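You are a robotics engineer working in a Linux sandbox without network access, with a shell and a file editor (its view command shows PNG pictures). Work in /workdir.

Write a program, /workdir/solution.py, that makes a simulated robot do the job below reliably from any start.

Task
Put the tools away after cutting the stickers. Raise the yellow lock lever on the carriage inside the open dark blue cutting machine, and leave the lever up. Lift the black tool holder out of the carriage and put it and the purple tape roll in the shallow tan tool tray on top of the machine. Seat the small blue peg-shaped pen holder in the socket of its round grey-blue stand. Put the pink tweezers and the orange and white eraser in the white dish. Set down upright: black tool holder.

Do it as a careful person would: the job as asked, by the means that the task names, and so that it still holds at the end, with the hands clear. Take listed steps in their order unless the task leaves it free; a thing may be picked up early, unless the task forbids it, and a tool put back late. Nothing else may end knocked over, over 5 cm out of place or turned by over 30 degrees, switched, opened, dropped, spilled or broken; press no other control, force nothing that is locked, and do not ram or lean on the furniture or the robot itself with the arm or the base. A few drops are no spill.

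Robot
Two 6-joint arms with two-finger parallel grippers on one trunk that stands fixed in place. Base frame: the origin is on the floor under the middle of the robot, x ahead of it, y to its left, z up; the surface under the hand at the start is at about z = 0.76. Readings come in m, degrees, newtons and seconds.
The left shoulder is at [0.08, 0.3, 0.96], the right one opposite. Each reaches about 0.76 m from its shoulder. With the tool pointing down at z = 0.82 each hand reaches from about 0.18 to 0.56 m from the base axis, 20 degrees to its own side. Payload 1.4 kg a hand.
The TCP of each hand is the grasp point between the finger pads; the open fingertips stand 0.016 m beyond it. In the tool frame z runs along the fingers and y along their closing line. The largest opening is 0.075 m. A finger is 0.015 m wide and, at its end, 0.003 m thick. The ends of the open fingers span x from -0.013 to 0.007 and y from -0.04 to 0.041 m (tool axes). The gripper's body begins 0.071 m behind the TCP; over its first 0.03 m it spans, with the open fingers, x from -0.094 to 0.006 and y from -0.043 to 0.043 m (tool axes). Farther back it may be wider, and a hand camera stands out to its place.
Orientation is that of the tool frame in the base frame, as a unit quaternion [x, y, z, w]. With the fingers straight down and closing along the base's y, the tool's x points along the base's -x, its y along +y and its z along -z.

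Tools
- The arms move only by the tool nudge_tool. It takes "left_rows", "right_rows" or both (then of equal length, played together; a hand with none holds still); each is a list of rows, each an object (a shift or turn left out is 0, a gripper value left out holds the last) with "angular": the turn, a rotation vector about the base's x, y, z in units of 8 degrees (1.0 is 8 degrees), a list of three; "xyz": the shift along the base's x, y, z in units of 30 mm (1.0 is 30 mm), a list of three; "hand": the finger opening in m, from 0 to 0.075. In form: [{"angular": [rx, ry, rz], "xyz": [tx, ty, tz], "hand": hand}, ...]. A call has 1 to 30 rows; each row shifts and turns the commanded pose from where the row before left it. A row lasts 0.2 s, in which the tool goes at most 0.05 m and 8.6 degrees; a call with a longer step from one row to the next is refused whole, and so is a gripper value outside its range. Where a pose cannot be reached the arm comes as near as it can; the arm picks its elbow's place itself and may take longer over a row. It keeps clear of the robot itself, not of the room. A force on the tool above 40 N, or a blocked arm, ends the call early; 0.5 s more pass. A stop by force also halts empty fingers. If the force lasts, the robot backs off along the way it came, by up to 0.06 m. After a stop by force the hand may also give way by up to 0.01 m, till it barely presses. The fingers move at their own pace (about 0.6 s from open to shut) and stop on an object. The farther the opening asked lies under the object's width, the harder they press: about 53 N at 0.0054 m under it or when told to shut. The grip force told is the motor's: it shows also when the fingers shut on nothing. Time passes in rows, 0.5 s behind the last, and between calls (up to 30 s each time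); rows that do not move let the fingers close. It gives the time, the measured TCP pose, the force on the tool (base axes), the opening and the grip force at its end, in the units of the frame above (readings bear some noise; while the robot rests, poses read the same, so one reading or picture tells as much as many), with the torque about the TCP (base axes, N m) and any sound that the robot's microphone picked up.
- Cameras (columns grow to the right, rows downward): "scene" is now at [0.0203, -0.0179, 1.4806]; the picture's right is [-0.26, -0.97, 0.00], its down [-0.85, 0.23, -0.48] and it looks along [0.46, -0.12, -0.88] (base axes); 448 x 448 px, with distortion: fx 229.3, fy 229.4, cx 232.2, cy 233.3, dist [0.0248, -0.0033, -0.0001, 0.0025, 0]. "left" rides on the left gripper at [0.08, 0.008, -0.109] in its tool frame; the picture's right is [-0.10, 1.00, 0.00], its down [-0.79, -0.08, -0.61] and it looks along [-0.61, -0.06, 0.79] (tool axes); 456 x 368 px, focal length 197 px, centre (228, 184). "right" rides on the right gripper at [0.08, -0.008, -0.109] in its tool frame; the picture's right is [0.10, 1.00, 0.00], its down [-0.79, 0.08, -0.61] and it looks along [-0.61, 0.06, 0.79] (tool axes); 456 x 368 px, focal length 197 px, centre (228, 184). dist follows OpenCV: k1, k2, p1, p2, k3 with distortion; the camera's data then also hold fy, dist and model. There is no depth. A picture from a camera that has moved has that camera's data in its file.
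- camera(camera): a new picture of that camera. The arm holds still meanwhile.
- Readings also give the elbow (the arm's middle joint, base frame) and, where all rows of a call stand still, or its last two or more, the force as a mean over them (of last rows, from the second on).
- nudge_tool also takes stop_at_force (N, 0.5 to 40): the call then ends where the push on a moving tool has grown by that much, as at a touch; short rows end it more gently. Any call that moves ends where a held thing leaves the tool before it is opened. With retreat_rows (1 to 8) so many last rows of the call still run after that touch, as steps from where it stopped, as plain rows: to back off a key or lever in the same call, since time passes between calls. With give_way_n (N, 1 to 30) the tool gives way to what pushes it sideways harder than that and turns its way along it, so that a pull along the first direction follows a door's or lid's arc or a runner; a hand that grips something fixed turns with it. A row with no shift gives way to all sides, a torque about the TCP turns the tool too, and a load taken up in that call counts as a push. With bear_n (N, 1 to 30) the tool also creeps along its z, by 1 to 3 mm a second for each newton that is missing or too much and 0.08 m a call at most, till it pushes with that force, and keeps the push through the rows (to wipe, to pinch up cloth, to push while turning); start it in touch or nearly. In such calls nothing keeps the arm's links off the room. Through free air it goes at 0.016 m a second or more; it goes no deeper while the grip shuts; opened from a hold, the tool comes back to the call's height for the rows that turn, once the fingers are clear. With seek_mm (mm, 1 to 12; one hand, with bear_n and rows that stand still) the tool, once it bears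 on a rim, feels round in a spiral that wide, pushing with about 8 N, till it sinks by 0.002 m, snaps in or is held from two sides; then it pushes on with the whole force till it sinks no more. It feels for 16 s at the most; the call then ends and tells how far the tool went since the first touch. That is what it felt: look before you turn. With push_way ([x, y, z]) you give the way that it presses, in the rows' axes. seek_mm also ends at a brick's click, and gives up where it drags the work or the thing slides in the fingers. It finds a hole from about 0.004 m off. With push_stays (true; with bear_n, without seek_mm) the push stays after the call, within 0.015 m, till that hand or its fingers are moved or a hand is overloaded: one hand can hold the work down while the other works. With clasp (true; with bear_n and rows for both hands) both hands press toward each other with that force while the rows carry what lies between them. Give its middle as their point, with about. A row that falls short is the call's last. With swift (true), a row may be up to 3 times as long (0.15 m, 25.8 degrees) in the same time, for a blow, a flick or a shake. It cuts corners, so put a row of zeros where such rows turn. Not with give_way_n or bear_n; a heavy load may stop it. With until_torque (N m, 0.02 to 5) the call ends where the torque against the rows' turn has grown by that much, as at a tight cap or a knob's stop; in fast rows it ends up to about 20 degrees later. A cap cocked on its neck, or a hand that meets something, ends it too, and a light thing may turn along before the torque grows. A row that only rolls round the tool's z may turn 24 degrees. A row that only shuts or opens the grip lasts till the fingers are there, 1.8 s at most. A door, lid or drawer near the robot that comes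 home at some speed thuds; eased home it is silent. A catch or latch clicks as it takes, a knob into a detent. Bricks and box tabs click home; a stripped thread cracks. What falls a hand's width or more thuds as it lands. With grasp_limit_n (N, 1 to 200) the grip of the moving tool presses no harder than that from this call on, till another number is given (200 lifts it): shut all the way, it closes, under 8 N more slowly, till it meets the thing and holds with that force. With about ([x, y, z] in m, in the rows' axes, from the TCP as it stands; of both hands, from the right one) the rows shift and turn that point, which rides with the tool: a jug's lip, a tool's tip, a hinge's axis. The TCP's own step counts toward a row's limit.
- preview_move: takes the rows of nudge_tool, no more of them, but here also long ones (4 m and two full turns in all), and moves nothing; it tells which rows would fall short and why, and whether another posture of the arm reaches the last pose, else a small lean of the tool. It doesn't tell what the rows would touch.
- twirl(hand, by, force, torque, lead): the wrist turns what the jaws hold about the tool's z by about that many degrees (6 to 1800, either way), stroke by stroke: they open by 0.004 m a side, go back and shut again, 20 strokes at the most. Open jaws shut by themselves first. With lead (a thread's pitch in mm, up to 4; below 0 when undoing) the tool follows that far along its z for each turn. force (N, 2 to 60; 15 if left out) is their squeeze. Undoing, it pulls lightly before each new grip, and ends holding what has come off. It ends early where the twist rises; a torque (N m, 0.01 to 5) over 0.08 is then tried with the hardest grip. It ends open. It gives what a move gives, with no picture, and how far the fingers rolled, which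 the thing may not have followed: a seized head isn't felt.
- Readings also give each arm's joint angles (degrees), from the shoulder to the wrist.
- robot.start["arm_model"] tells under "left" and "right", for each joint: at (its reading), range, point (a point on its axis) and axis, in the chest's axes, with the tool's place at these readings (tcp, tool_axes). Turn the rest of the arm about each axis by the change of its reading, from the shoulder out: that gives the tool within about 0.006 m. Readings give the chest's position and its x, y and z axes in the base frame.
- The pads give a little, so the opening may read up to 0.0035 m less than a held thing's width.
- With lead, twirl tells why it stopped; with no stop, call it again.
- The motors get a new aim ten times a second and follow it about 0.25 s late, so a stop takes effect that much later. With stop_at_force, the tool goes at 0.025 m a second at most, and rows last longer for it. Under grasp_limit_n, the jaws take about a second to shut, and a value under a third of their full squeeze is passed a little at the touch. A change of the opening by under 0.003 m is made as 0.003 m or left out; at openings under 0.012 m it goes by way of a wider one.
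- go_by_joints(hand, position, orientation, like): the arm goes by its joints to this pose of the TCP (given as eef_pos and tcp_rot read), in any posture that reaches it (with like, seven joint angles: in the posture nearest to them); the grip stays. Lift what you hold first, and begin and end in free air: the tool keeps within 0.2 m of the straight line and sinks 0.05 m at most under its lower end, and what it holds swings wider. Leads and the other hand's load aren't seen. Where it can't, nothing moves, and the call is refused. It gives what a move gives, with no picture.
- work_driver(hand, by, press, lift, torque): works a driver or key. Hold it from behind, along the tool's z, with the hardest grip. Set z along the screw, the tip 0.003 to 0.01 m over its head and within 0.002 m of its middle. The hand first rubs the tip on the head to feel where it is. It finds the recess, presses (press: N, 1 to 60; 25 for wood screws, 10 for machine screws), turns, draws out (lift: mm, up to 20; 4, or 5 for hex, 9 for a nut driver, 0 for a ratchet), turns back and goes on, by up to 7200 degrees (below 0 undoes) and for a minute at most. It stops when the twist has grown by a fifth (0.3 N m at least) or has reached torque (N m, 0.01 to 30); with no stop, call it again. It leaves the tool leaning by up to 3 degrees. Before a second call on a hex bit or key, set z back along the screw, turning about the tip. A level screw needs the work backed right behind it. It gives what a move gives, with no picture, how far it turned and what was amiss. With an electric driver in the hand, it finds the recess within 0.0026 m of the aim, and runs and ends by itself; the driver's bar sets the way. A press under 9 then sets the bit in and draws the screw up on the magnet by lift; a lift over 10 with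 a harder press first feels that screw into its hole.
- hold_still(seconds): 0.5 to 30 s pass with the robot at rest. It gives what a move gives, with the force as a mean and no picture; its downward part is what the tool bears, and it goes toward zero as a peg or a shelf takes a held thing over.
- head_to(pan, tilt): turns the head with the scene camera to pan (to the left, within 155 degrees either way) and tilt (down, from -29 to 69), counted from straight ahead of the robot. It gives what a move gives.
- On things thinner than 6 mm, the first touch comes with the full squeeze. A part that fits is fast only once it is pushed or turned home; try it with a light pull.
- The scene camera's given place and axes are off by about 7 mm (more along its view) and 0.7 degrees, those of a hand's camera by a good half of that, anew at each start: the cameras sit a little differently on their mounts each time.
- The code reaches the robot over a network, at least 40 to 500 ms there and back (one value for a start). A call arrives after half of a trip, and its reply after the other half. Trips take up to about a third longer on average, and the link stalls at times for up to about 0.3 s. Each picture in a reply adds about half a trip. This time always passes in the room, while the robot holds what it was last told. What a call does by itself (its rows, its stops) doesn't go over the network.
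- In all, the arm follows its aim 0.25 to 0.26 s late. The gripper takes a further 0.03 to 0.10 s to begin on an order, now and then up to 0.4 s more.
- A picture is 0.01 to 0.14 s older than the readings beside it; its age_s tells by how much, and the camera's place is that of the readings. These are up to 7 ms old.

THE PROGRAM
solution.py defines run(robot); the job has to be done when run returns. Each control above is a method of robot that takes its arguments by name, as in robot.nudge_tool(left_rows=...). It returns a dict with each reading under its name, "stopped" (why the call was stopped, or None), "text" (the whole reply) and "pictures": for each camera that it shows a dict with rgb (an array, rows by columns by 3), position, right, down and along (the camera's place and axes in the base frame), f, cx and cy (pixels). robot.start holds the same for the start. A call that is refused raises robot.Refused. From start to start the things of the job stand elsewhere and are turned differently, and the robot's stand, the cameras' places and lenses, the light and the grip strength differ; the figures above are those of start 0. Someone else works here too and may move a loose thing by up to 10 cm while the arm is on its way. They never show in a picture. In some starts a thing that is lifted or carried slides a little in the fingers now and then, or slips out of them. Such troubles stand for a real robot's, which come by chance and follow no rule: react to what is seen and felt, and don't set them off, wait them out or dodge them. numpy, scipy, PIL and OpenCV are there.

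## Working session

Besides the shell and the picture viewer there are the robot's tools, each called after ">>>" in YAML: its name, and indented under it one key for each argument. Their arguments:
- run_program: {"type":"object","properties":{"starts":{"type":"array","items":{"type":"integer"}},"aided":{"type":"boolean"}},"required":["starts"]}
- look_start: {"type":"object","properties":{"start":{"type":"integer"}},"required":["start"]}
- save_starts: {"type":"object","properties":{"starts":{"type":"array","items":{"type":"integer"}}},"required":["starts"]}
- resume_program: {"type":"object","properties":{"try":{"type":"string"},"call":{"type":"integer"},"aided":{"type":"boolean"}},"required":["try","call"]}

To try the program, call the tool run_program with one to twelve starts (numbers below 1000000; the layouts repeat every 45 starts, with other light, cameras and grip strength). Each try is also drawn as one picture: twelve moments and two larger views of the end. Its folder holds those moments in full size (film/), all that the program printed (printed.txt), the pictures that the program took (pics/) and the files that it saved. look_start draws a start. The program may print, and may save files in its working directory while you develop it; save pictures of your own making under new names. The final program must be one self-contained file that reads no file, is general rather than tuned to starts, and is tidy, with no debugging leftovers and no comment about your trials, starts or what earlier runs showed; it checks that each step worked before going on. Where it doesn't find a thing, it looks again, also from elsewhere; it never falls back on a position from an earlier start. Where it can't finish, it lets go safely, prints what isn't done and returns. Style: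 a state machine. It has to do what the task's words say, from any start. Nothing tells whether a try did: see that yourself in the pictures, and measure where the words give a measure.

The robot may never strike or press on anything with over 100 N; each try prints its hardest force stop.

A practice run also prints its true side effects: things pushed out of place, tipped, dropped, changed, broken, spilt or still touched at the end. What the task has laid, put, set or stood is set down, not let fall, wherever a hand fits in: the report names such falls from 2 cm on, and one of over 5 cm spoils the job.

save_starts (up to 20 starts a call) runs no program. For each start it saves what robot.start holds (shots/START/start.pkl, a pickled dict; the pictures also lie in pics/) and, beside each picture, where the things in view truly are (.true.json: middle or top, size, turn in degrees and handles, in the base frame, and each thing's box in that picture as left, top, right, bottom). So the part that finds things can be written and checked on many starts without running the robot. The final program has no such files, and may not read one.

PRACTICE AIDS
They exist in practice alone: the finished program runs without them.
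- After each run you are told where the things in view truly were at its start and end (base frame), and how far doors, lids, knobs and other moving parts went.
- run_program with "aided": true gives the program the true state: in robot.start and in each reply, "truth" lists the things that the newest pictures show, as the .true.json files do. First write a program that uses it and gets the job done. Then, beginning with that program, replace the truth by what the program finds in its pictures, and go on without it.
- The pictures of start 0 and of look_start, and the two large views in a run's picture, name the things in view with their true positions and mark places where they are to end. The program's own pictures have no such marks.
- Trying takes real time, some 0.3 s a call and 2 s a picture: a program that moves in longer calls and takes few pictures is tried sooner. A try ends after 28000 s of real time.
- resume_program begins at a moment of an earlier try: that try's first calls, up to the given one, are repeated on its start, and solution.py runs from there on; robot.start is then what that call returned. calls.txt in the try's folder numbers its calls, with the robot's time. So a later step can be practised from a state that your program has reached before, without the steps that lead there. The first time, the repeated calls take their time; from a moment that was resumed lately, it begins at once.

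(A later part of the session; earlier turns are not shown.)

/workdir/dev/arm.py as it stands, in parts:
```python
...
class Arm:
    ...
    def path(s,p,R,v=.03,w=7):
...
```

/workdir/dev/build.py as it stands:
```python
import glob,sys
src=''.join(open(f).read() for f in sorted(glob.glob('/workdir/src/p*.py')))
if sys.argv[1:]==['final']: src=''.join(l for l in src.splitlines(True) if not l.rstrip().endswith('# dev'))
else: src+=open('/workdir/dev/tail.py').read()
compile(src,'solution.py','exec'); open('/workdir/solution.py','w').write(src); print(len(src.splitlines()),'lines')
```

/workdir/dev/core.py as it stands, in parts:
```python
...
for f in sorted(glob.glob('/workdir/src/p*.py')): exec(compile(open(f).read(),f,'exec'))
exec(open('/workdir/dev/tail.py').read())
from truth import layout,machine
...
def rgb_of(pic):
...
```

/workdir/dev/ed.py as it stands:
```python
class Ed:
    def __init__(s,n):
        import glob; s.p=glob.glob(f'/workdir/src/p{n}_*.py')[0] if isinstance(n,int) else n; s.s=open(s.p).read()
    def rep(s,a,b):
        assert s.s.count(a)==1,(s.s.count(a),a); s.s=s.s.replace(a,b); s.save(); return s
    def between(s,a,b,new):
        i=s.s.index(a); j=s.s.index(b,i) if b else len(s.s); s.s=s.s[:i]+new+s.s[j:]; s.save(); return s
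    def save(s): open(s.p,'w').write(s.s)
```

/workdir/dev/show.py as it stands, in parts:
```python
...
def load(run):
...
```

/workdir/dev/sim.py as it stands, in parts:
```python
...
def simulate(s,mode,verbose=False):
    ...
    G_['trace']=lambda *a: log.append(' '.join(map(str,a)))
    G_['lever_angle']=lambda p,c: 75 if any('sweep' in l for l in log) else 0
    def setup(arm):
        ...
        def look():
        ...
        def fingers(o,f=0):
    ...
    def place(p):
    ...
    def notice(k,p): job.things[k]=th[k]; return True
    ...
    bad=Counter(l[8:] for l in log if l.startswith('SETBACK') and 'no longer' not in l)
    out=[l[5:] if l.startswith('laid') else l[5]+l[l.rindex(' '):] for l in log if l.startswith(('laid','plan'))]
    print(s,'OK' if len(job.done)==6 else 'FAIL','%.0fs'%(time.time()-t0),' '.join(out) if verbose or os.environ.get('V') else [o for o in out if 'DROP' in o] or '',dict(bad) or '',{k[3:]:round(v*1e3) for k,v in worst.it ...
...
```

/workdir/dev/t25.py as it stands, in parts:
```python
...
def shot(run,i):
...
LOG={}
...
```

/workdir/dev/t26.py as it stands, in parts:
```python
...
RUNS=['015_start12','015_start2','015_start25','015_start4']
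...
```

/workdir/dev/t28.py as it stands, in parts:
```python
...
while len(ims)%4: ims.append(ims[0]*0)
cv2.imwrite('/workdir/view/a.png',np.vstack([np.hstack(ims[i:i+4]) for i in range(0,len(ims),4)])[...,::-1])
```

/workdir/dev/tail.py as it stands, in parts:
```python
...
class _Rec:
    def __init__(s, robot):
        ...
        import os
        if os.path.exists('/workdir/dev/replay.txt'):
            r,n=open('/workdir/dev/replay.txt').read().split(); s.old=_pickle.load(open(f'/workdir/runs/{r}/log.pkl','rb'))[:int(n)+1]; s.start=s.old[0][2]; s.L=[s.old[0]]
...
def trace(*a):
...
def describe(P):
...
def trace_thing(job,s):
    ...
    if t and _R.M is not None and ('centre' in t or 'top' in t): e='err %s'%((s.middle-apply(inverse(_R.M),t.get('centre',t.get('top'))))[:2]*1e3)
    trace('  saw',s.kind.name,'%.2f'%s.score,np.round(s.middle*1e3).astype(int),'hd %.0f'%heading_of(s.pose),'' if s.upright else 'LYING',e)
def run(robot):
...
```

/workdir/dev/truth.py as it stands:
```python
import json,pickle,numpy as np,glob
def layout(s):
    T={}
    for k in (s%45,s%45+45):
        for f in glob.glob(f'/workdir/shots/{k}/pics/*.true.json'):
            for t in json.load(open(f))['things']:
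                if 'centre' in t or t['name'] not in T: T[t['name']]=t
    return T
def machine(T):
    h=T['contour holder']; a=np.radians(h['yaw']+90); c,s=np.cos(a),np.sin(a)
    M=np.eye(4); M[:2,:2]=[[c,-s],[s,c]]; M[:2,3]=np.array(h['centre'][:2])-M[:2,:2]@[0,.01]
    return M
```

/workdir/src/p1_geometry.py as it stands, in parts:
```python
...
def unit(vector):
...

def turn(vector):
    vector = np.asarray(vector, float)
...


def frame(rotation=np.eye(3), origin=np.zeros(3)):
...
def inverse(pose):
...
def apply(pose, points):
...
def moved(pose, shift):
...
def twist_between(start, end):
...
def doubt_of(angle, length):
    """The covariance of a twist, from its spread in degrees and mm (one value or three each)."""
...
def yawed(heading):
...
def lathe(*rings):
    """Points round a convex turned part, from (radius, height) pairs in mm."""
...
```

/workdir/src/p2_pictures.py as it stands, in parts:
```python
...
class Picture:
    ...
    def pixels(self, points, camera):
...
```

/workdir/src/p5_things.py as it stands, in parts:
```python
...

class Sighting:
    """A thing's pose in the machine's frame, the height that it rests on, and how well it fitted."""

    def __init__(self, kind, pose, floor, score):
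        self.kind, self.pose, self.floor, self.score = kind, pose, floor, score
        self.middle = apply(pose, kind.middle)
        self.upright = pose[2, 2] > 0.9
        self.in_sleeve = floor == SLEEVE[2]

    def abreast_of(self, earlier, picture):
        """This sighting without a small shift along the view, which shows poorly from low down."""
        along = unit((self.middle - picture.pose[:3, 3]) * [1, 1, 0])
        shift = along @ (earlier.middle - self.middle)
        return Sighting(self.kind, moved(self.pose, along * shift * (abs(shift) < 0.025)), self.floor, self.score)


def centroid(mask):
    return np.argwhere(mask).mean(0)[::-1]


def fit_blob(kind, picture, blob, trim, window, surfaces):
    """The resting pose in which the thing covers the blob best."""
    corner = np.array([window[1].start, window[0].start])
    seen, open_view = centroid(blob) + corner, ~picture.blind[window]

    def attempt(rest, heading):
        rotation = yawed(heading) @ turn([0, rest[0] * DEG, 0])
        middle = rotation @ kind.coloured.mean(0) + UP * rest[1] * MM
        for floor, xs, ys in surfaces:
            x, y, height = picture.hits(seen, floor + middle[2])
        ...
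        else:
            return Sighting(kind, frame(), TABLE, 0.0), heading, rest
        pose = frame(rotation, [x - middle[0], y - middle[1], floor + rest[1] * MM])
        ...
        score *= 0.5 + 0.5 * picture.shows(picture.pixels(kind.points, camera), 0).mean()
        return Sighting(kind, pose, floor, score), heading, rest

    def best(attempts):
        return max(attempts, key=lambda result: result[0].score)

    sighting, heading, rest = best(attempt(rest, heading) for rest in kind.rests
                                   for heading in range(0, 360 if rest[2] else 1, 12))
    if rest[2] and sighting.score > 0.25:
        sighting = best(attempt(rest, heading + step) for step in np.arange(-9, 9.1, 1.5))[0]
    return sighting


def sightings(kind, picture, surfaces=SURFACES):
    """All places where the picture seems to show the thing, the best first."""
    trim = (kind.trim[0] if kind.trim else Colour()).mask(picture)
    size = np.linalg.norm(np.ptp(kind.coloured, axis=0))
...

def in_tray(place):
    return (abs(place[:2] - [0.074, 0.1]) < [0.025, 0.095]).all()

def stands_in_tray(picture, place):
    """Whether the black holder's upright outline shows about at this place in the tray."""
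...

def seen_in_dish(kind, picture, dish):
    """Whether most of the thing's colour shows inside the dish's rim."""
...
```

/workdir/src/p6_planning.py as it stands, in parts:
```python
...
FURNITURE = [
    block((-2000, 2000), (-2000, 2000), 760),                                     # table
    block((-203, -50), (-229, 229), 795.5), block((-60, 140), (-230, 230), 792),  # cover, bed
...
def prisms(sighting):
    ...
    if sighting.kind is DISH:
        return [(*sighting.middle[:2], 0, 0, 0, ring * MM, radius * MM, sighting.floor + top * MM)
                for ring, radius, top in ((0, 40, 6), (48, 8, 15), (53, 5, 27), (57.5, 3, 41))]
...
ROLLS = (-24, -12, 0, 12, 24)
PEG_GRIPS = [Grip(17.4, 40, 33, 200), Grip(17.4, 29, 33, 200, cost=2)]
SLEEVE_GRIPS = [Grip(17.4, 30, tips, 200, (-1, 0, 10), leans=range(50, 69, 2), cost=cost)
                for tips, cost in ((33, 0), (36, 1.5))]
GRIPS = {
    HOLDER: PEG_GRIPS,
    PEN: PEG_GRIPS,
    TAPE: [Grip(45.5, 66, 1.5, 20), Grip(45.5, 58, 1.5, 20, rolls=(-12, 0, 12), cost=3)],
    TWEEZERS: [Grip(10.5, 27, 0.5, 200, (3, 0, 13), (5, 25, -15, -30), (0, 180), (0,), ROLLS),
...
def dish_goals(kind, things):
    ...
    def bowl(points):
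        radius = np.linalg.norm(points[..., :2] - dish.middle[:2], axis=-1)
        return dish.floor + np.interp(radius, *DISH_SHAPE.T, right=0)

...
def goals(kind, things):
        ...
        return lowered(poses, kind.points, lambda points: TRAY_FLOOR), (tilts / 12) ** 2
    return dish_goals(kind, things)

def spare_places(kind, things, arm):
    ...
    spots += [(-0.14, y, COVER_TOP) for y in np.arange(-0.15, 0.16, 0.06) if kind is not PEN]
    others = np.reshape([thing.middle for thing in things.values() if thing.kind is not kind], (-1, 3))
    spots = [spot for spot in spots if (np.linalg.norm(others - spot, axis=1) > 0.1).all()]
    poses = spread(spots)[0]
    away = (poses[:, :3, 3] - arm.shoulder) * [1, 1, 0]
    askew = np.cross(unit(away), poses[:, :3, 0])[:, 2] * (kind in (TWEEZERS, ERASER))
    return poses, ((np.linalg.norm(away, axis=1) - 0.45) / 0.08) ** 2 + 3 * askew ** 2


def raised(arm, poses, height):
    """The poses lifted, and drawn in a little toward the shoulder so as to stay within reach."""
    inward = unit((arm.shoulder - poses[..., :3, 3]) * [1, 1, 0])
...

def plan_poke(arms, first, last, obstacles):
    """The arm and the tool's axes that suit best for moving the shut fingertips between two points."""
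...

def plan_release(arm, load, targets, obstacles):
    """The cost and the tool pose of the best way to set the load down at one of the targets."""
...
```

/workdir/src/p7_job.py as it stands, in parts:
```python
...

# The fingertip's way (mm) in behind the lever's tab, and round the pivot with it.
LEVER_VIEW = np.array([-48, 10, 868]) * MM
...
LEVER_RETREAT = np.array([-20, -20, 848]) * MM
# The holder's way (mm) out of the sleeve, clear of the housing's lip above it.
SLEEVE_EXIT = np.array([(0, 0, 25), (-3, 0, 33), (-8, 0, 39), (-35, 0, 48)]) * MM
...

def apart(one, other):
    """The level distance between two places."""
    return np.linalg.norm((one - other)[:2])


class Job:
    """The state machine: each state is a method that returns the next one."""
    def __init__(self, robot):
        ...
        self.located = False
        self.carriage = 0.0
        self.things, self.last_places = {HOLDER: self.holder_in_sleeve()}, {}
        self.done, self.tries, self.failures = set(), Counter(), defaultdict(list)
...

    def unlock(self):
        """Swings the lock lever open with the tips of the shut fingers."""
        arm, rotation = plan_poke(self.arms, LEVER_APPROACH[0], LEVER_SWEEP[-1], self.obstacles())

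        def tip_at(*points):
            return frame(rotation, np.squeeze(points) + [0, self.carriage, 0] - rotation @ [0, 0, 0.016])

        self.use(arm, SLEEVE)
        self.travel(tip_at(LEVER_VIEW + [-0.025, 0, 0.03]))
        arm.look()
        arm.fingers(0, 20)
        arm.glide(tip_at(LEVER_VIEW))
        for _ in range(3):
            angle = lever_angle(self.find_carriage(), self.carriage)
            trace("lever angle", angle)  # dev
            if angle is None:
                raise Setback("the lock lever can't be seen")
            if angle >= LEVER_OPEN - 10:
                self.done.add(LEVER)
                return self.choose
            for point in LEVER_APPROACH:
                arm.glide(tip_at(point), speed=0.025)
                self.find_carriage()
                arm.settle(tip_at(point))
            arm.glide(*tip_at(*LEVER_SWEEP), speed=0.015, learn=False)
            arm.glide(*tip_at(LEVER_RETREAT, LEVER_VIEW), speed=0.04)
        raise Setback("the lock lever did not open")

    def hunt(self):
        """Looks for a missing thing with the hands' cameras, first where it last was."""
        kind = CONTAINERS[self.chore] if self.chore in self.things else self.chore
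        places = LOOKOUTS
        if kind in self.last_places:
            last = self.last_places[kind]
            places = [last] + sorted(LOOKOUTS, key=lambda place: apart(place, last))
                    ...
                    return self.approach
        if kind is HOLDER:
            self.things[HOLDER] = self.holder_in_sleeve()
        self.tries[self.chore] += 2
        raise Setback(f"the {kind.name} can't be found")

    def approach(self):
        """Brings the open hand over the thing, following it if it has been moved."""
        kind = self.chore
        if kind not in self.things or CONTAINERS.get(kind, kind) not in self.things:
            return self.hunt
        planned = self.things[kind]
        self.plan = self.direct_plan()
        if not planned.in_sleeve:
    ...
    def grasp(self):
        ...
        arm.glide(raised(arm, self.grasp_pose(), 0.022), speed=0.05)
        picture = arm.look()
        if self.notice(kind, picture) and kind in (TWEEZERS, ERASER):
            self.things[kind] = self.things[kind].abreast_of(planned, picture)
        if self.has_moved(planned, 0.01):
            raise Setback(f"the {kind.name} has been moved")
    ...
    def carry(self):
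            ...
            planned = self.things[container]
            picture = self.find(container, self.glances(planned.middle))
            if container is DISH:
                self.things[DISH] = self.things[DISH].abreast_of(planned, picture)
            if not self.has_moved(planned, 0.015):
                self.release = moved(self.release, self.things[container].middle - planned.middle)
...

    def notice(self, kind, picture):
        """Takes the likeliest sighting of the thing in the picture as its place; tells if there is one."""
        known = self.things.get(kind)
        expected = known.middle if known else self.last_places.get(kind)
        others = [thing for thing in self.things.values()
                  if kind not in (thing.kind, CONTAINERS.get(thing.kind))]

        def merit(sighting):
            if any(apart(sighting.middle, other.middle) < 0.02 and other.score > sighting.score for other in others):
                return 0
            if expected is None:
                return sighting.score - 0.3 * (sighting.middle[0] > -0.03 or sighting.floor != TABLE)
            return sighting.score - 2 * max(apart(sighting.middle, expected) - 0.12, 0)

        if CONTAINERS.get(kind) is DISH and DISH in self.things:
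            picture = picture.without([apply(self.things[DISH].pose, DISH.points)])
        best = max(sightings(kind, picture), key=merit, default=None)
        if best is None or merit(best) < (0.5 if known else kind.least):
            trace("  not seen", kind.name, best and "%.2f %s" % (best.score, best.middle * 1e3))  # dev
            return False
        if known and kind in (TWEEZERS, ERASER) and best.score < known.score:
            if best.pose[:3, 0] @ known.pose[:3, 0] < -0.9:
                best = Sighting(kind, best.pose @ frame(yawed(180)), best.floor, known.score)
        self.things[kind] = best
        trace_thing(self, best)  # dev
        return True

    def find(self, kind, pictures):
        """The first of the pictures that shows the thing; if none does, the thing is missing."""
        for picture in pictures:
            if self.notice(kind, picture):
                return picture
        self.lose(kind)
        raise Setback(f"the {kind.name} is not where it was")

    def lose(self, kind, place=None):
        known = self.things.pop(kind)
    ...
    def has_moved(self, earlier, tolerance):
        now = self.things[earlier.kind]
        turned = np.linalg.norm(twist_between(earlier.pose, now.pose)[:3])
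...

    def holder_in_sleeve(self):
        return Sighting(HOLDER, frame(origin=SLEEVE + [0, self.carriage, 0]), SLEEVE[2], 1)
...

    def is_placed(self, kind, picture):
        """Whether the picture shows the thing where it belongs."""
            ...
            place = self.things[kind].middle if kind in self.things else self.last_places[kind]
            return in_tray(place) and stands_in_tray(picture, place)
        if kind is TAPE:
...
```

```bash
cd /workdir && cat > /tmp/e2.py <<'EOF'
import sys; sys.path.insert(0,'/workdir/dev')
from ed import Ed
e=Ed(5)
e.between("class Sighting:","def centroid(",'''class Sighting:
    """A thing's pose in the machine's frame, the height that it rests on, and how well it fitted.

    An exact sighting is one whose outline has been found in a close picture.
    """

    def __init__(self, kind, pose, floor, score, exact=False):
        self.kind, self.pose, self.floor, self.score, self.exact = kind, pose, floor, score, exact
        self.middle = apply(pose, kind.middle)
        self.upright = pose[2, 2] > 0.9
        self.in_sleeve = floor == SLEEVE[2]

    def refined(self, picture, least=0.7):
        """This sighting made exact by the picture; None if less than that share of the outline shows."""
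        if np.linalg.norm(self.middle - picture.pose[:3, 3]) > 0.35:
            return None
        kind = self.kind
        resting = moved(self.pose, (self.floor - apply(self.pose, kind.points)[:, 2].min()) * UP)
        has_heading = kind.rests[0][2] or not self.upright
        doubt = doubt_of((0, 0, 3 * has_heading), (6, 6, 1 if picture.sure else 5))
        pose, share = kind.match(resting, picture, picture.pose, doubt)
        return Sighting(kind, pose, self.floor, (self.score + share) / 2, True) if share > least else None

    def differs(self, other, tolerance):
        turned = np.linalg.norm(twist_between(other.pose, self.pose)[:3])
        return apart(self.middle, other.middle) > tolerance or turned > 12 * DEG


''')
e.rep("return Sighting(kind, frame(), TABLE, 0.0), heading, rest","return Sighting(kind, frame(), TABLE, 0.0), heading")
e.between("        return Sighting(kind, pose, floor, score), heading, rest","def sightings(",'''        return Sighting(kind, pose, floor, score), heading

    def best(rest, headings):
        return max((attempt(rest, heading) for heading in headings), key=lambda result: result[0].score)

    def fit(rest):
        sighting, heading = best(rest, range(0, 360 if rest[2] else 1, 12))
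        if rest[2] and sighting.score > 0.25:
            sighting = best(rest, heading + np.arange(-9, 9.1, 1.5))[0]
        return sighting.score > 0.35 and sighting.refined(picture) or sighting

    return max(map(fit, kind.rests), key=lambda sighting: sighting.score + 0.2 * sighting.exact + 0.05 * sighting.upright)


''')
e.between("def stands_in_tray(","def seen_in_dish(","")
e.rep('''def in_tray(place):''','''def lever_stroke(angle, limit):
    """The fingertip's way round the pivot, from behind the lever's tab toward the limit (degrees)."""
    angles = np.linspace(angle - 22, min(angle + 50, limit), 7)
    radii = np.interp(angles, (-22, 0), (25.3, 23.5)) * MM
    return LEVER_PIVOT + 0.8447 * UP - yawed(angles)[:, :, 0] * radii[:, None]


def in_tray(place):''')
e=Ed(1)
e.rep('''def turn(vector):''','''def apart(one, other):
    """The level distance between two places."""
    return np.linalg.norm((one - other)[..., :2], axis=-1)


def turn(vector):''')
e=Ed(6)
e.rep("    block((-2000, 2000), (-2000, 2000), 760),                                     # table","    block((-390, 2000), (-2000, 2000), 760),                                      # table")
e.rep("sighting.floor + top * MM)","sighting.pose[2, 3] + top * MM)")
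e.rep('''        radius = np.linalg.norm(points[..., :2] - dish.middle[:2], axis=-1)
        return dish.floor + np.interp(radius, *DISH_SHAPE.T, right=0)''','''        return dish.pose[2, 3] + np.interp(apart(points, dish.middle), *DISH_SHAPE.T, right=0)''')
e.between("PEG_GRIPS = [","GRIPS = {\n    HOLDER",'''PEG_GRIPS = [Grip(17.4, opening, 36, 200, leans=range(-40, 78, 3), cost=cost) for opening, cost in ((40, 0), (29, 2))]
SLEEVE_GRIPS = [Grip(17.4, 30, tips, 200, (-1, 0, 10), leans=range(50, 69, 2), cost=cost)
                for tips, cost in ((34.5, 0), (37, 1.5))]
''')
e.rep("TAPE: [Grip(45.5, 66, 1.5, 20), Grip(45.5, 58, 1.5, 20, rolls=(-12, 0, 12), cost=3)],","TAPE: [Grip(45.5, 66, 1.5, 20), Grip(45.5, 58, 1.5, 20, cost=3)],")
e.between("    if kind is HOLDER:\n        spots","    return dish_goals(kind, things)",'''    if kind is HOLDER:
        spots = [(x, y, TRAY_FLOOR) for x in (0.07, 0.06, 0.053) for y in (0.03, 0.17)]
        poses, tilts = spread(spots, ((0, 0), (0, -2)))
        return poses, ((0.07 - poses[:, 0, 3]) / 0.01) ** 2 + 2 * tilts
    if kind is TAPE:
        ys = np.array([0.045, 0.07, 0.1, 0.13, 0.155])
        ys = ys[abs(ys - things[HOLDER].middle[1]) > 0.07] if HOLDER in things else ys
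        poses, tilts = spread([(x, y, TRAY_FLOOR) for x in (0.073, 0.066) for y in ys], product([0], range(-40, 1, 8)))
        nearest = apply(poses[:, None], kind.points)[..., 0].min(1)
        costs = (tilts / 12) ** 2 + (np.maximum(0.05 - nearest, 0) / 0.003) ** 2 + ((poses[:, 1, 3] - 0.1) / 0.06) ** 2
        return lowered(poses, kind.points, lambda points: TRAY_FLOOR), costs
''')
e.between("    others = np.reshape([thing.middle","def raised(",'''    others = np.reshape([thing.middle for thing in things.values() if thing.kind is not kind], (-1, 3))
    poses = spread([spot for spot in spots if (apart(others, spot) > 0.1).all()])[0]
    away = (poses[:, :3, 3] - arm.shoulder) * [1, 1, 0]
    askew = np.cross(unit(away), poses[:, :3, 0])[:, 2] * (kind in (TWEEZERS, ERASER))
    under_camera = apart(others, (poses[:, :3, 3] - 0.12 * unit(away))[:, None])
    return poses, (((np.linalg.norm(away, axis=1) - 0.45) / 0.08) ** 2 + 3 * askew ** 2
                   + 8 * np.exp(-(under_camera / 0.07) ** 2).sum(1))


''')
e.between("def plan_poke(","def plan_release(",'''def plan_poke(arms, way, rolls, obstacles):
    """The arm and the tool's axes that suit best for moving the shut fingertips along a way."""
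    heading, lean, roll = np.array(list(product(range(-45, -14, 5), range(49, 77, 3), rolls))).T
    rotations = aim(heading, lean) @ yawed(roll)
    starts, ends = (frame(rotations, point - rotations @ [0, 0, 0.016]) for point in (way[0], way[-1]))
    awkward = (abs(heading + 20) + abs(lean - 55) + abs(roll) / 2) / 10
    costs = [rate(arm, starts, 0, obstacles) + rate(arm, ends, 0, FURNITURE[:3]) + awkward for arm in arms]
    if np.min(costs) == np.inf:
        raise Setback("neither arm reaches the lock lever")
    side, number = np.unravel_index(np.argmin(costs), np.shape(costs))
    return arms[side], rotations[number]


''')
e=Ed(7)
e.between("# The fingertip's way (mm) in behind","# The holder's way",'''# Where the fingertips stand while the hand's camera looks at the lever.
LEVER_VIEW = np.array([-48, 10, 868]) * MM
''')
e.between("def apart(one, other):","class Job:","")
e.rep("        self.carriage = 0.0\n","        self.carriage, self.lever = 0.0, 0\n")
e.between("    def unlock(self):","    def hunt(self):",'''    def unlock(self):
        """Swings the lock lever toward its open stop, by one stroke with the tips of the shut fingers."""
        before, limit = self.lever, LEVER_OPEN - 3 + 2 * min(self.tries[LEVER], 4)
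        stroke = lever_stroke(before, limit)
        rolls = (0,) if before < 30 else (0, -25, 25, -45, 45)
        arm, rotation = plan_poke(self.arms, stroke, rolls, self.obstacles())
        trace("poke", arm.side, describe(frame(rotation)))  # dev

        def tip_at(points):
            return frame(rotation, points + [0, self.carriage, 0] - rotation @ [0, 0, 0.016])

        self.use(arm, SLEEVE)
        if arm.opening > 0.01 or np.linalg.norm(twist_between(arm.pose, tip_at(LEVER_VIEW))) > 0.2:
            self.travel(tip_at(LEVER_VIEW + [-0.025, 0, 0.03]))
            arm.look()
            arm.fingers(0, 20)
        arm.glide(tip_at(LEVER_VIEW))
        if abs(self.measure_lever() - before) > 10:
            self.tries[LEVER] += 0.5
            return self.choose
        back = np.array([-0.01, 0.001, 0.0005])
        for point in (stroke[0] + back, stroke[0]):
            arm.glide(tip_at(point), speed=0.025)
            self.find_carriage()
            arm.settle(tip_at(point))
        arm.glide(*tip_at(stroke[1:]), speed=0.015, learn=False)
        arm.glide(tip_at(stroke[-1] + [-0.028, 0.008, 0.004]), tip_at(LEVER_VIEW), speed=0.04)
        if self.measure_lever() >= LEVER_OPEN - (5 if self.tries[LEVER] < 3 else 15):
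            self.done.add(LEVER)
        elif self.lever <= before:
            raise Setback("the lock lever did not move")
        return self.choose

''')
e.between("    def notice(self, kind, picture):","    def find(self, kind",'''    def notice(self, kind, picture):
        """Brings the thing's place up to date by the picture; tells if that shows the thing."""
        if CONTAINERS.get(kind) is DISH and DISH in self.things:
            picture = picture.without([apply(self.things[DISH].pose, DISH.points)])
        known = self.things.get(kind)
        followed = known and known.refined(picture)
        seen = followed if followed and known.exact else self.likeliest(kind, picture) or followed
        if seen is None:
            return False
        if known and kind in (TWEEZERS, ERASER) and seen.score < known.score:
            if seen.pose[:3, 0] @ known.pose[:3, 0] < -0.9:
                seen = Sighting(kind, seen.pose @ frame(yawed(180)), seen.floor, known.score, seen.exact)
        if not (known and known.exact) or seen.exact or seen.differs(known, 0.015):
            self.things[kind] = seen
        trace_thing(self, seen)  # dev
        return True

    def likeliest(self, kind, picture):
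        """The best sighting of the thing by its colour, given where it and the other things were; or None."""
        known = self.things.get(kind)
        expected = known.middle if known else self.last_places.get(kind)
        others = [thing for thing in self.things.values()
                  if kind not in (thing.kind, CONTAINERS.get(thing.kind))]

        def merit(sighting):
            if any(apart(sighting.middle, other.middle) < 0.02 and other.score > sighting.score for other in others):
                return 0
            if expected is None:
                return sighting.score - 0.3 * (sighting.middle[0] > -0.03 or sighting.floor != TABLE)
            return sighting.score - 2 * max(apart(sighting.middle, expected) - 0.12, 0)

        best = max(sightings(kind, picture), key=merit, default=None)
        if not (best and merit(best) > (0.5 if known else kind.least)): trace("  not seen", kind.name, best and "%.2f %s" % (best.score, best.middle * 1e3))  # dev
        return best if best and merit(best) > (0.5 if known else kind.least) else None

''')
e.between("        now = self.things[earlier.kind]","    def holder_in_sleeve",'''        return self.things[earlier.kind].differs(earlier, tolerance)

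''')
e.rep('''    def is_placed(self, kind, picture):''','''    def measure_lever(self):
        angle = lever_angle(self.find_carriage(), self.carriage)
        trace("lever angle", angle)  # dev
        if angle is None:
            raise Setback("the lock lever can't be seen")
        self.lever = angle
        return angle

    def is_placed(self, kind, picture):''')
e.rep('''            return in_tray(place) and stands_in_tray(picture, place)''','''            upright = Sighting(kind, frame(origin=place), TRAY_FLOOR, 0.5)
            return in_tray(place) and upright.refined(picture, 0.55) is not None''')
e.rep('''        picture = arm.look()
        if self.notice(kind, picture) and kind in (TWEEZERS, ERASER):
            self.things[kind] = self.things[kind].abreast_of(planned, picture)
''','''        self.notice(kind, arm.look())
''')
e.rep('''            picture = self.find(container, self.glances(planned.middle))
            if container is DISH:
                self.things[DISH] = self.things[DISH].abreast_of(planned, picture)
''','''            self.find(container, self.glances(planned.middle))
''')
e.rep('''        """The first of the pictures that shows the thing; if none does, the thing is missing."""
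        for picture in pictures:
            if self.notice(kind, picture):
                return picture
        self.lose(kind)
        raise Setback(f"the {kind.name} is not where it was")
''','''        """Goes through the pictures until one shows the thing; if none does, the thing is missing."""
        if not any(self.notice(kind, picture) for picture in pictures):
            self.lose(kind)
            raise Setback(f"the {kind.name} is not where it was")
''')
e=Ed('/workdir/dev/tail.py')
e.rep("trace('  saw',s.kind.name,'%.2f'%s.score,","trace('  saw',s.kind.name,'%.2f'%s.score+'*'*s.exact,")
e=Ed('/workdir/dev/sim.py')
e.rep("G_['lever_angle']=lambda p,c: 75 if any('sweep' in l for l in log) else 0","G_['lever_angle']=lambda p,c: (0,60,75)[min(2,sum('sweep' in l for l in log))]")
e.rep("l.startswith(('laid','plan'))","l.startswith(('laid','plan','poke'))")
EOF
python /tmp/e2.py; cat dev/core.py; nproc; export OMP_NUM_THREADS=1; for s in "0 12" "2 20" "25 22" "26 4"; do V=1 python dev/sim.py 0 $s & done; wait
```

```text
import glob,sys,pickle
sys.path.insert(0,'/workdir/dev')
for f in sorted(glob.glob('/workdir/src/p*.py')): exec(compile(open(f).read(),f,'exec'))
exec(open('/workdir/dev/tail.py').read())
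from truth import layout,machine
from mont import mont
np.set_printoptions(precision=2,suppress=True,linewidth=170)
def views(run):
    L=pickle.load(open(run+'/log.pkl','rb')); V=[]; last=dict(L[0][2]); cast={}
    for i,(n,kw,o) in enumerate(L[1:]):
        last.update(o)
        if n=='camera':
            h=kw['camera']; raw=o['pictures'][h]; cast.setdefault(h,colour_cast(raw['rgb']))
            d=dict(h=h,raw=raw,pic=Picture(raw,cast[h]),tag=o.get('tag'),truth={t['name']:t for t in o.get('truth',[])},call=i+1)
            if h!='scene':
                d['tool']=frame(Rotation.from_quat(last[h+'_tcp_rot']).as_matrix(),last[h+'_eef_pos']); d['w']=last[h+'_gripper_width']; d['q']=np.radians(last[h+'_joint angles'])[[0,1,3,4,5,6]]
            V.append(d)
    return V,L[0][2]
def rgb_of(pic):
    l,a,b=np.moveaxis(pic.layers,-1,0); g=l-(a+b)/3; return np.clip(np.dstack([g+a,g,g+b]),0,255)
def draw(pic,items,sc=2,g=.6):
    a=(255*(rgb_of(pic)/255.)**g).astype('uint8'); a[pic.blind]=a[pic.blind]*.7; a=cv2.resize(a,None,fx=sc,fy=sc,interpolation=cv2.INTER_CUBIC)
    for body,cam in items:
        e,P,q,n,ok=find_edges(body,pic,cam,2); uv=pic.pixels(P,cam); good=ok&(np.linalg.norm(q-uv,axis=1)<1.2)
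        for u,k in zip(uv,good): cv2.circle(a,tuple(((u+.5)*sc).astype(int)),1,(0,255,0) if k else (255,0,0),-1)
    return a
2
2 OK 37s r -20/64 r -44/62/r39 l -30/62 blac -69/62 z911 l -108/41 tape -50/49 z897 l -114/36 pen  160/-37 z789 r -75/44 twee -40/68 z820 r -9/57/r-12 eras -42/67/r-11 z805   aside 0 stretch 0
0 OK 39s r -15/61 r -20/52 r -0/52 blac 29/52 z911 l -50/41 tape -19/48 z897 l -31/23 pen  -19/23 z789 r -1/32 twee 39/14 z796 r -42/-16 eras 39/-4 z785   aside 0 stretch 0
20 OK 19s l -20/64 l -20/64 l -10/68 blac -10/68 z911 l -12/62 tape -19/77 z900 l -39/29 pen  -19/29 z789 r -39/29 twee 30/39 z797 r 51/26 eras 30/26/r-11 z777   aside 0 stretch 0
12 OK 19s l -20/64 l -20/64 l -10/68 blac -10/68 z911 l -26/47 tape -19/79 z905 l -22/26 pen  -19/26 z789 r 103/29 twee 29/12 z795 r -47/23 eras 29/23/r11 z777   aside 0 stretch 0
25 OK 58s l -15/61 l -20/52 l -0/54 blac -40/53 z911 l -19/41 tape 0/40 z894 l -35/23 pen  0/23 z789 l -136/32 twee -50/48 z795 l -57/47 eras -60/46 z786   aside 0 stretch 0
22 OK 9s l -20/64 l -20/64 l -10/68 blac -10/68 z911 l -23/56 tape -19/80 z902 l -19/26 pen  -19/26 z789 r -21/29 twee 29/12 z795 r -5/26 eras 30/26/r11 z777   aside 0 stretch 0
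26 OK 70s l -15/61 l -20/55 l -0/50 blac -69/50 z911 l -111/29 tape -50/37 z897 r 42/26 pen  -10/26 z789 r -0/47 twee -19/64 z812 r -28/50 eras -40/61 z806   aside 0 stretch 0
4 OK 14s l -15/61 r -20/55 l -0/58 blac 0/58 z911 l -43/50 tape -19/58 z897 l -55/23 pen  -19/23 z789 r -9/35 twee 29/17 z795 r -100/27/r-12 eras 30/26/r10 z777   aside 0 stretch 0
```

```bash
cd /workdir/dev && export OMP_NUM_THREADS=1 && cat > t29.py <<'EOF'
from t26 import *
# holder in the tray; things in the dish
for r in RUNS:
    shot(r,[i for i,l in enumerate(pickle.load(open(f'/workdir/runs/{r}/log.pkl','rb'))) if l[0]=='camera' and 'est' in l[2]][0]); dish=None
    for i,(n,kw,o) in enumerate(LOG[r]):
        if n!='camera' or 'est' not in o or 'sure' not in o['est'] or o['est']['load']: continue
        T={t['name']:t for t in o.get('truth',[])}; p=shot(r,i); p.sure=p.est['sure']
        t=T.get('contour holder',{})
        if 'centre' in t and t['centre'][2]>.9:
            c=apply(p.B,t['centre']); d=np.linalg.norm(c-p.pose[:3,3])
            if d<.35 and p.shows(p.pixels(c[None],p.pose))[0]:
                f=lambda dy:(lambda s:s and '%.2f'%(2*s.score-.5))(Sighting(HOLDER,frame(origin=c+[0,dy,0]),TRAY_FLOOR,.5).refined(p,0))
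                print(r,i,'holder d %.2f'%d,f(0),'absent:',f(.035),f(-.035))
        t=T.get('sorting dish',{})
        if 'centre' in t:
            c=apply(p.B,t['centre']); D=Sighting(DISH,frame(origin=[*c[:2],.76]),.76,1)
            if np.linalg.norm(c-p.pose[:3,3])<.35 and p.shows(p.pixels(c[None],p.pose))[0]:
                out=[]
                for k in (TWEEZERS,ERASER):
                    inside=p.covered([apply(D.pose,lathe((58,40)))],p.pose); tt=T.get(NAMES[k],{}); isin='centre' in tt and apart(apply(p.B,tt['centre']),c)<.05
                    area=np.mean([p.covered([apply(moved(D.pose,.015*UP)@frame(yawed(h)),k.coloured)],p.pose).sum() for h in (0,45,90,135)])
                    old=np.any([cc.mask(p) for cc in k.colours],axis=0)
                    new=(Colour((-5,50),(.09,9),(30,999)) if k is TWEEZERS else Colour((-62,-20),(.25,9),(28,999))).mask(p)
                    out.append('%s %s %.2f %.2f'%(k.name[:3],'IN ' if isin else 'out',(old&inside).sum()/area,(new&inside).sum()/area))
                print(r,i,*out)
EOF
python t29.py
```

```text
015_start12 411 twe IN  0.57 0.66 era out 0.00 0.00
015_start12 417 twe IN  0.85 0.97 era out 0.00 0.00
015_start12 449 twe IN  0.18 0.29 era IN  0.73 0.80
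015_start12 451 twe IN  0.00 0.02 era IN  0.61 0.68
015_start12 453 twe IN  0.40 0.48 era IN  0.83 0.90
015_start2 61 holder d 0.24 0.46 absent: 0.50 None
015_start2 94 holder d 0.20 0.60 absent: 0.40 None
015_start2 216 twe IN  0.00 0.00 era out 0.00 0.00
015_start2 218 twe IN  0.00 0.00 era out 0.00 0.00
015_start2 227 twe IN  0.00 0.00 era out 0.00 0.00
015_start2 229 twe out 0.00 0.00 era out 0.00 0.00
015_start2 246 twe IN  0.00 0.00 era out 0.00 0.00
015_start2 248 twe IN  0.00 0.00 era out 0.00 0.00
015_start2 257 twe IN  0.00 0.00 era out 0.00 0.00
015_start2 259 twe IN  0.00 0.00 era out 0.00 0.00
015_start2 276 twe IN  0.00 0.00 era out 0.00 0.00
015_start2 278 twe out 0.00 0.00 era out 0.00 0.00
015_start2 287 twe IN  0.00 0.00 era out 0.00 0.00
015_start2 309 twe IN  0.00 0.00 era out 0.00 0.00
015_start2 311 twe out 0.00 0.00 era out 0.00 0.00
015_start2 320 twe IN  0.00 0.00 era out 0.00 0.00
015_start2 322 twe out 0.00 0.00 era out 0.00 0.00
015_start2 346 twe IN  0.31 0.38 era IN  0.46 0.56
015_start25 70 holder d 0.31 None absent: None None
015_start25 72 holder d 0.30 0.71 absent: None 0.72
015_start25 111 holder d 0.35 0.71 absent: None None
015_start25 228 twe IN  0.62 0.72 era out 0.00 0.00
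015_start25 239 twe IN  0.45 0.51 era out 0.00 0.00
015_start25 241 twe IN  0.25 0.28 era out 0.00 0.00
015_start4 94 holder d 0.32 0.76 absent: None None
015_start4 140 twe out 0.00 0.00 era out 0.00 0.00
015_start4 143 twe out 0.00 0.00 era out 0.00 0.00
015_start4 145 twe out 0.00 0.00 era out 0.00 0.00
015_start4 169 twe IN  0.57 0.63 era out 0.00 0.00
015_start4 200 twe IN  0.02 0.09 era IN  0.56 0.62
015_start4 202 twe IN  0.40 0.50 era IN  0.69 0.77
```

```bash
cd /workdir/dev && export OMP_NUM_THREADS=1 && cat > t30.py <<'EOF'
from t26 import *
# crops round a named thing: t30.py name RUN:call ...
name=sys.argv[1]; ims=[]
for a in sys.argv[2:]:
    r,i=a.split(':'); p=shot(r,int(i)); L=LOG[r]; t=None
    for l in L[:int(i)+1]:
        for x in (l[2].get('truth') or [] if isinstance(l[2],dict) else []):
            if x['name']==name and 'centre' in x: t=x
    c=apply(p.B,t['centre']); u=p.pixels(c[None],p.pose)[0]; h=int(np.clip(197*(.09 if 'dish' in name else .06)/np.linalg.norm(c-p.pose[:3,3]),30,120))
    im=(255*(rgb_of(p)/255.)**.6).astype('uint8'); im=cv2.getRectSubPix(im,(2*h,2*h),tuple(map(float,u))); im=cv2.resize(im,(300,300),interpolation=cv2.INTER_CUBIC)[::-1,::-1].copy()
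    cv2.putText(im,a[4:],(3,14),0,.45,(255,255,0)); ims.append(im)
while len(ims)%4: ims.append(ims[0]*0)
cv2.imwrite('/workdir/view/a.png',np.vstack([np.hstack(ims[i:i+4]) for i in range(0,len(ims),4)])[...,::-1])
EOF
python t30.py "contour holder" 015_start2:61 015_start2:94 015_start25:70 015_start25:72 && cp ../view/a.png ../view/b.png && python t30.py "sorting dish" 015_start2:204 015_start2:216 015_start2:346 015_start4:200 && python -c "
import cv2,numpy as np
cv2.imwrite('/workdir/view/a.png',np.vstack([cv2.imread('/workdir/view/b.png'),cv2.imread('/workdir/view/a.png')]))"
```

```text
(no output)
```

View /workdir/view/a.png

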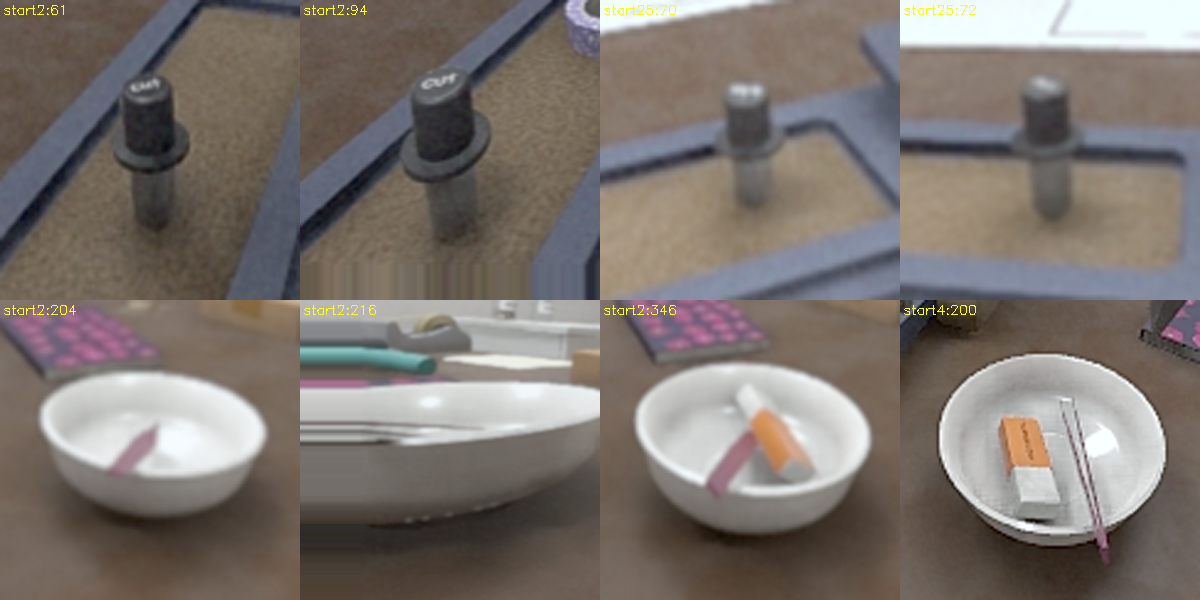

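```bash
cd /workdir/dev && export OMP_NUM_THREADS=1 && cat > t31.py <<'EOF'
from t26 import *
def standing(picture,place,tilt=(0,0,0)):
    light,red,blue=tints(cv2.GaussianBlur(picture.layers,(0,0),0.8))
    grey=np.clip(1.5-np.hypot(red,blue)/0.14,0,1)*~picture.blind
    best=0
    for shift in product(np.arange(-9,10,3)*MM,np.arange(-9,10,3)*MM,[0]):
        camera=inverse(frame(turn(np.array(tilt)*DEG),np.r_[place[:2],TRAY_FLOOR]+shift))@picture.pose
        body,halo=(picture.covered(HOLDER.parts,camera,m) for m in (0,3))
        if body.sum()>20: best=max(best,grey[body].mean()-grey[halo&~body].mean())
    return best
import glob,os
for r in [os.path.basename(d) for d in sorted(glob.glob('/workdir/runs/01[2-5]_*'))]:
    if not os.path.exists(f'/workdir/runs/{r}/log.pkl'): continue
    L=LOG[r]=pickle.load(open(f'/workdir/runs/{r}/log.pkl','rb')); n_=0
    for i,(n,kw,o) in enumerate(L):
        if n!='camera' or 'est' not in o or 'sure' not in o['est'] or o['est']['load']: continue
        T={t['name']:t for t in o.get('truth',[])}; p=shot(r,i); t=T.get('contour holder',{})
        if 'centre' in t and t['centre'][2]>.885:
            c=apply(p.B,t['centre']); d=np.linalg.norm(c-p.pose[:3,3])
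            if d<.4 and p.shows(p.pixels(c[None],p.pose))[0] and n_<3:
                n_+=1; t0=time.time(); print(r,i,'d %.2f el %.0f tilt %.0f'%(d,np.degrees(np.arcsin((p.pose[2,3]-c[2])/d)),t['tilt']),'%.2f'%standing(p,c),'absent %.2f %.2f'%(standing(p,c+[0,.035,0]),standing(p,c-[0,.035,0])),'lying',np.array([standing(p,c,t) for t in ((73,0,0),(-73,0,0),(0,73,0),(0,-73,0))]))
    LOG[r]=None
EOF
python t31.py
```

```text
014_start23 54 d 0.34 el 25 tilt 0 0.60 absent 0.03 0.06 lying [0.12 0.08 0.33 0.08]
014_start23 85 d 0.30 el 24 tilt 0 0.49 absent 0.00 0.00 lying [0.08 0.11 0.46 0.12]
014_start25 68 d 0.36 el 28 tilt 0 0.65 absent 0.08 0.07 lying [0.1  0.06 0.45 0.05]
014_start26 74 d 0.25 el 41 tilt 0 0.73 absent 0.03 0.08 lying [0.24 0.05 0.26 0.06]
014_start26 80 d 0.25 el 41 tilt 0 0.72 absent 0.02 0.06 lying [0.24 0.05 0.24 0.06]
014_start26 86 d 0.25 el 41 tilt 0 0.70 absent 0.02 0.08 lying [0.24 0.05 0.28 0.07]
014_start4 62 d 0.35 el 23 tilt 0 0.43 absent 0.00 0.00 lying [0.06 0.03 0.31 0.06]
014_start4 70 d 0.35 el 23 tilt 0 0.43 absent 0.00 0.00 lying [0.01 0.03 0.28 0.07]
014_start4 78 d 0.35 el 23 tilt 0 0.45 absent 0.00 0.00 lying [0.04 0.02 0.29 0.05]
015_start2 61 d 0.24 el 36 tilt 0 0.72 absent 0.20 0.18 lying [0.29 0.05 0.19 0.1 ]
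015_start2 72 d 0.40 el -13 tilt 0 0.00 absent 0.14 0.00 lying [0 0 0 0]
015_start2 94 d 0.20 el 39 tilt 0 0.70 absent 0.05 0.02 lying [0.21 0.09 0.25 0.03]
015_start25 70 d 0.31 el 33 tilt 0 0.66 absent 0.08 0.07 lying [0.18 0.09 0.49 0.04]
015_start25 72 d 0.30 el 28 tilt 0 0.59 absent 0.04 0.09 lying [0.07 0.08 0.41 0.04]
015_start25 111 d 0.35 el 26 tilt 0 0.65 absent 0.06 0.13 lying [0.15 0.05 0.33 0.04]
015_start4 60 d 0.36 el 23 tilt 0 0.40 absent 0.00 0.00 lying [0.02 0.05 0.29 0.05]
015_start4 94 d 0.32 el 23 tilt 0 0.39 absent 0.01 0.01 lying [0.01 0.02 0.35 0.09]
```

```bash
cd /workdir && cat > /tmp/e3.py <<'EOF'
import sys; sys.path.insert(0,'/workdir/dev')
from ed import Ed
e=Ed(5)
e.between("def seen_in_dish(",None,'''def stands_in_tray(picture, place):
    """Whether the holder shows grey against the tan tray about there, and upright rather than toppled."""
    _, red, blue = tints(cv2.GaussianBlur(picture.layers, (0, 0), 0.8))
    grey = np.clip(1.5 - np.hypot(red, blue) / 0.14, 0, 1) * ~picture.blind
    feet = [np.array([place[0] + x * MM, place[1] + y * MM, TRAY_FLOOR]) for x, y in product(range(-9, 10, 3), repeat=2)]

    def fit(rotation, foot):
        camera = inverse(frame(rotation, foot)) @ picture.pose
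        body, halo = (picture.covered(HOLDER.parts, camera, margin) for margin in (0, 3))
        return grey[body].mean() - grey[halo & ~body].mean() if body.sum() > 20 else 0

    upright, *toppled = (max(fit(rotation, foot) for foot in feet)
                         for rotation in (np.eye(3), *yawed(np.arange(0, 360, 60)) @ turn([0, 73 * DEG, 0])))
    trace("  holder fit %.2f %.2f" % (upright, max(toppled)))  # dev
    return upright > max(0.3, *toppled)


def seen_in_dish(kind, picture, dish):
    """Whether the thing's colour, even if paled by the white round it, shows inside the dish's rim."""
    inside = picture.covered([apply(dish.pose, lathe((55, 40)))], picture.pose)
    hue, saturation, light = kind.colours[0].ranges
    colour = Colour(hue + [-8, 8], saturation * [0.55, 1], light).mask(picture)
    resting = moved(dish.pose, 0.015 * UP)
    area = np.mean([picture.covered([apply(resting @ frame(yawed(heading)), kind.coloured)], picture.pose).sum()
                    for heading in (0, 45, 90, 135)])
    return (colour & inside).sum() > (0.07 if kind is TWEEZERS else 0.2) * area
''')
e.rep('''    def refined(self, picture, least=0.7):
        """This sighting made exact by the picture; None if less than that share of the outline shows."""''','''    def refined(self, picture):
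        """This sighting made exact by the picture; None if too little of the outline shows."""''')
e.rep("if share > least else None","if share > 0.7 else None")
e=Ed(7)
e.rep('''            upright = Sighting(kind, frame(origin=place), TRAY_FLOOR, 0.5)
            return in_tray(place) and upright.refined(picture, 0.55) is not None''','''            return in_tray(place) and stands_in_tray(picture, place)''')
e.rep('''            self.done -= {other for other in doubtful if CONTAINERS.get(other) is DISH and self.notice(other, picture)}
''','''            for other in doubtful:
                seen = CONTAINERS.get(other) is DISH and self.likeliest(other, self.beside_dish(picture))
                if seen and (seen.exact or seen.score > 0.65):
                    self.things[other] = seen
                    self.done.discard(other)
''')
e.rep('''        if CONTAINERS.get(kind) is DISH and DISH in self.things:
            picture = picture.without([apply(self.things[DISH].pose, DISH.points)])
        known = self.things.get(kind)
        followed''','''        if CONTAINERS.get(kind) is DISH:
            picture = self.beside_dish(picture)
        known = self.things.get(kind)
        followed''')
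e.rep('''    def likeliest(self, kind, picture):''','''    def beside_dish(self, picture):
        return picture.without([apply(self.things[DISH].pose, DISH.points)]) if DISH in self.things else picture

    def likeliest(self, kind, picture):''')
e.rep('''        if container is DISH:
            return seen_in_dish(kind, picture, self.things[DISH])
        self.notice(STAND, picture)
''','''        self.notice(container, picture)
        if container is DISH:
            return seen_in_dish(kind, picture, self.things[DISH])
''')
EOF
python /tmp/e3.py; python dev/build.py; ls dev/replay.txt
```

```text
1907 lines
ls: cannot access 'dev/replay.txt': No such file or directory
```

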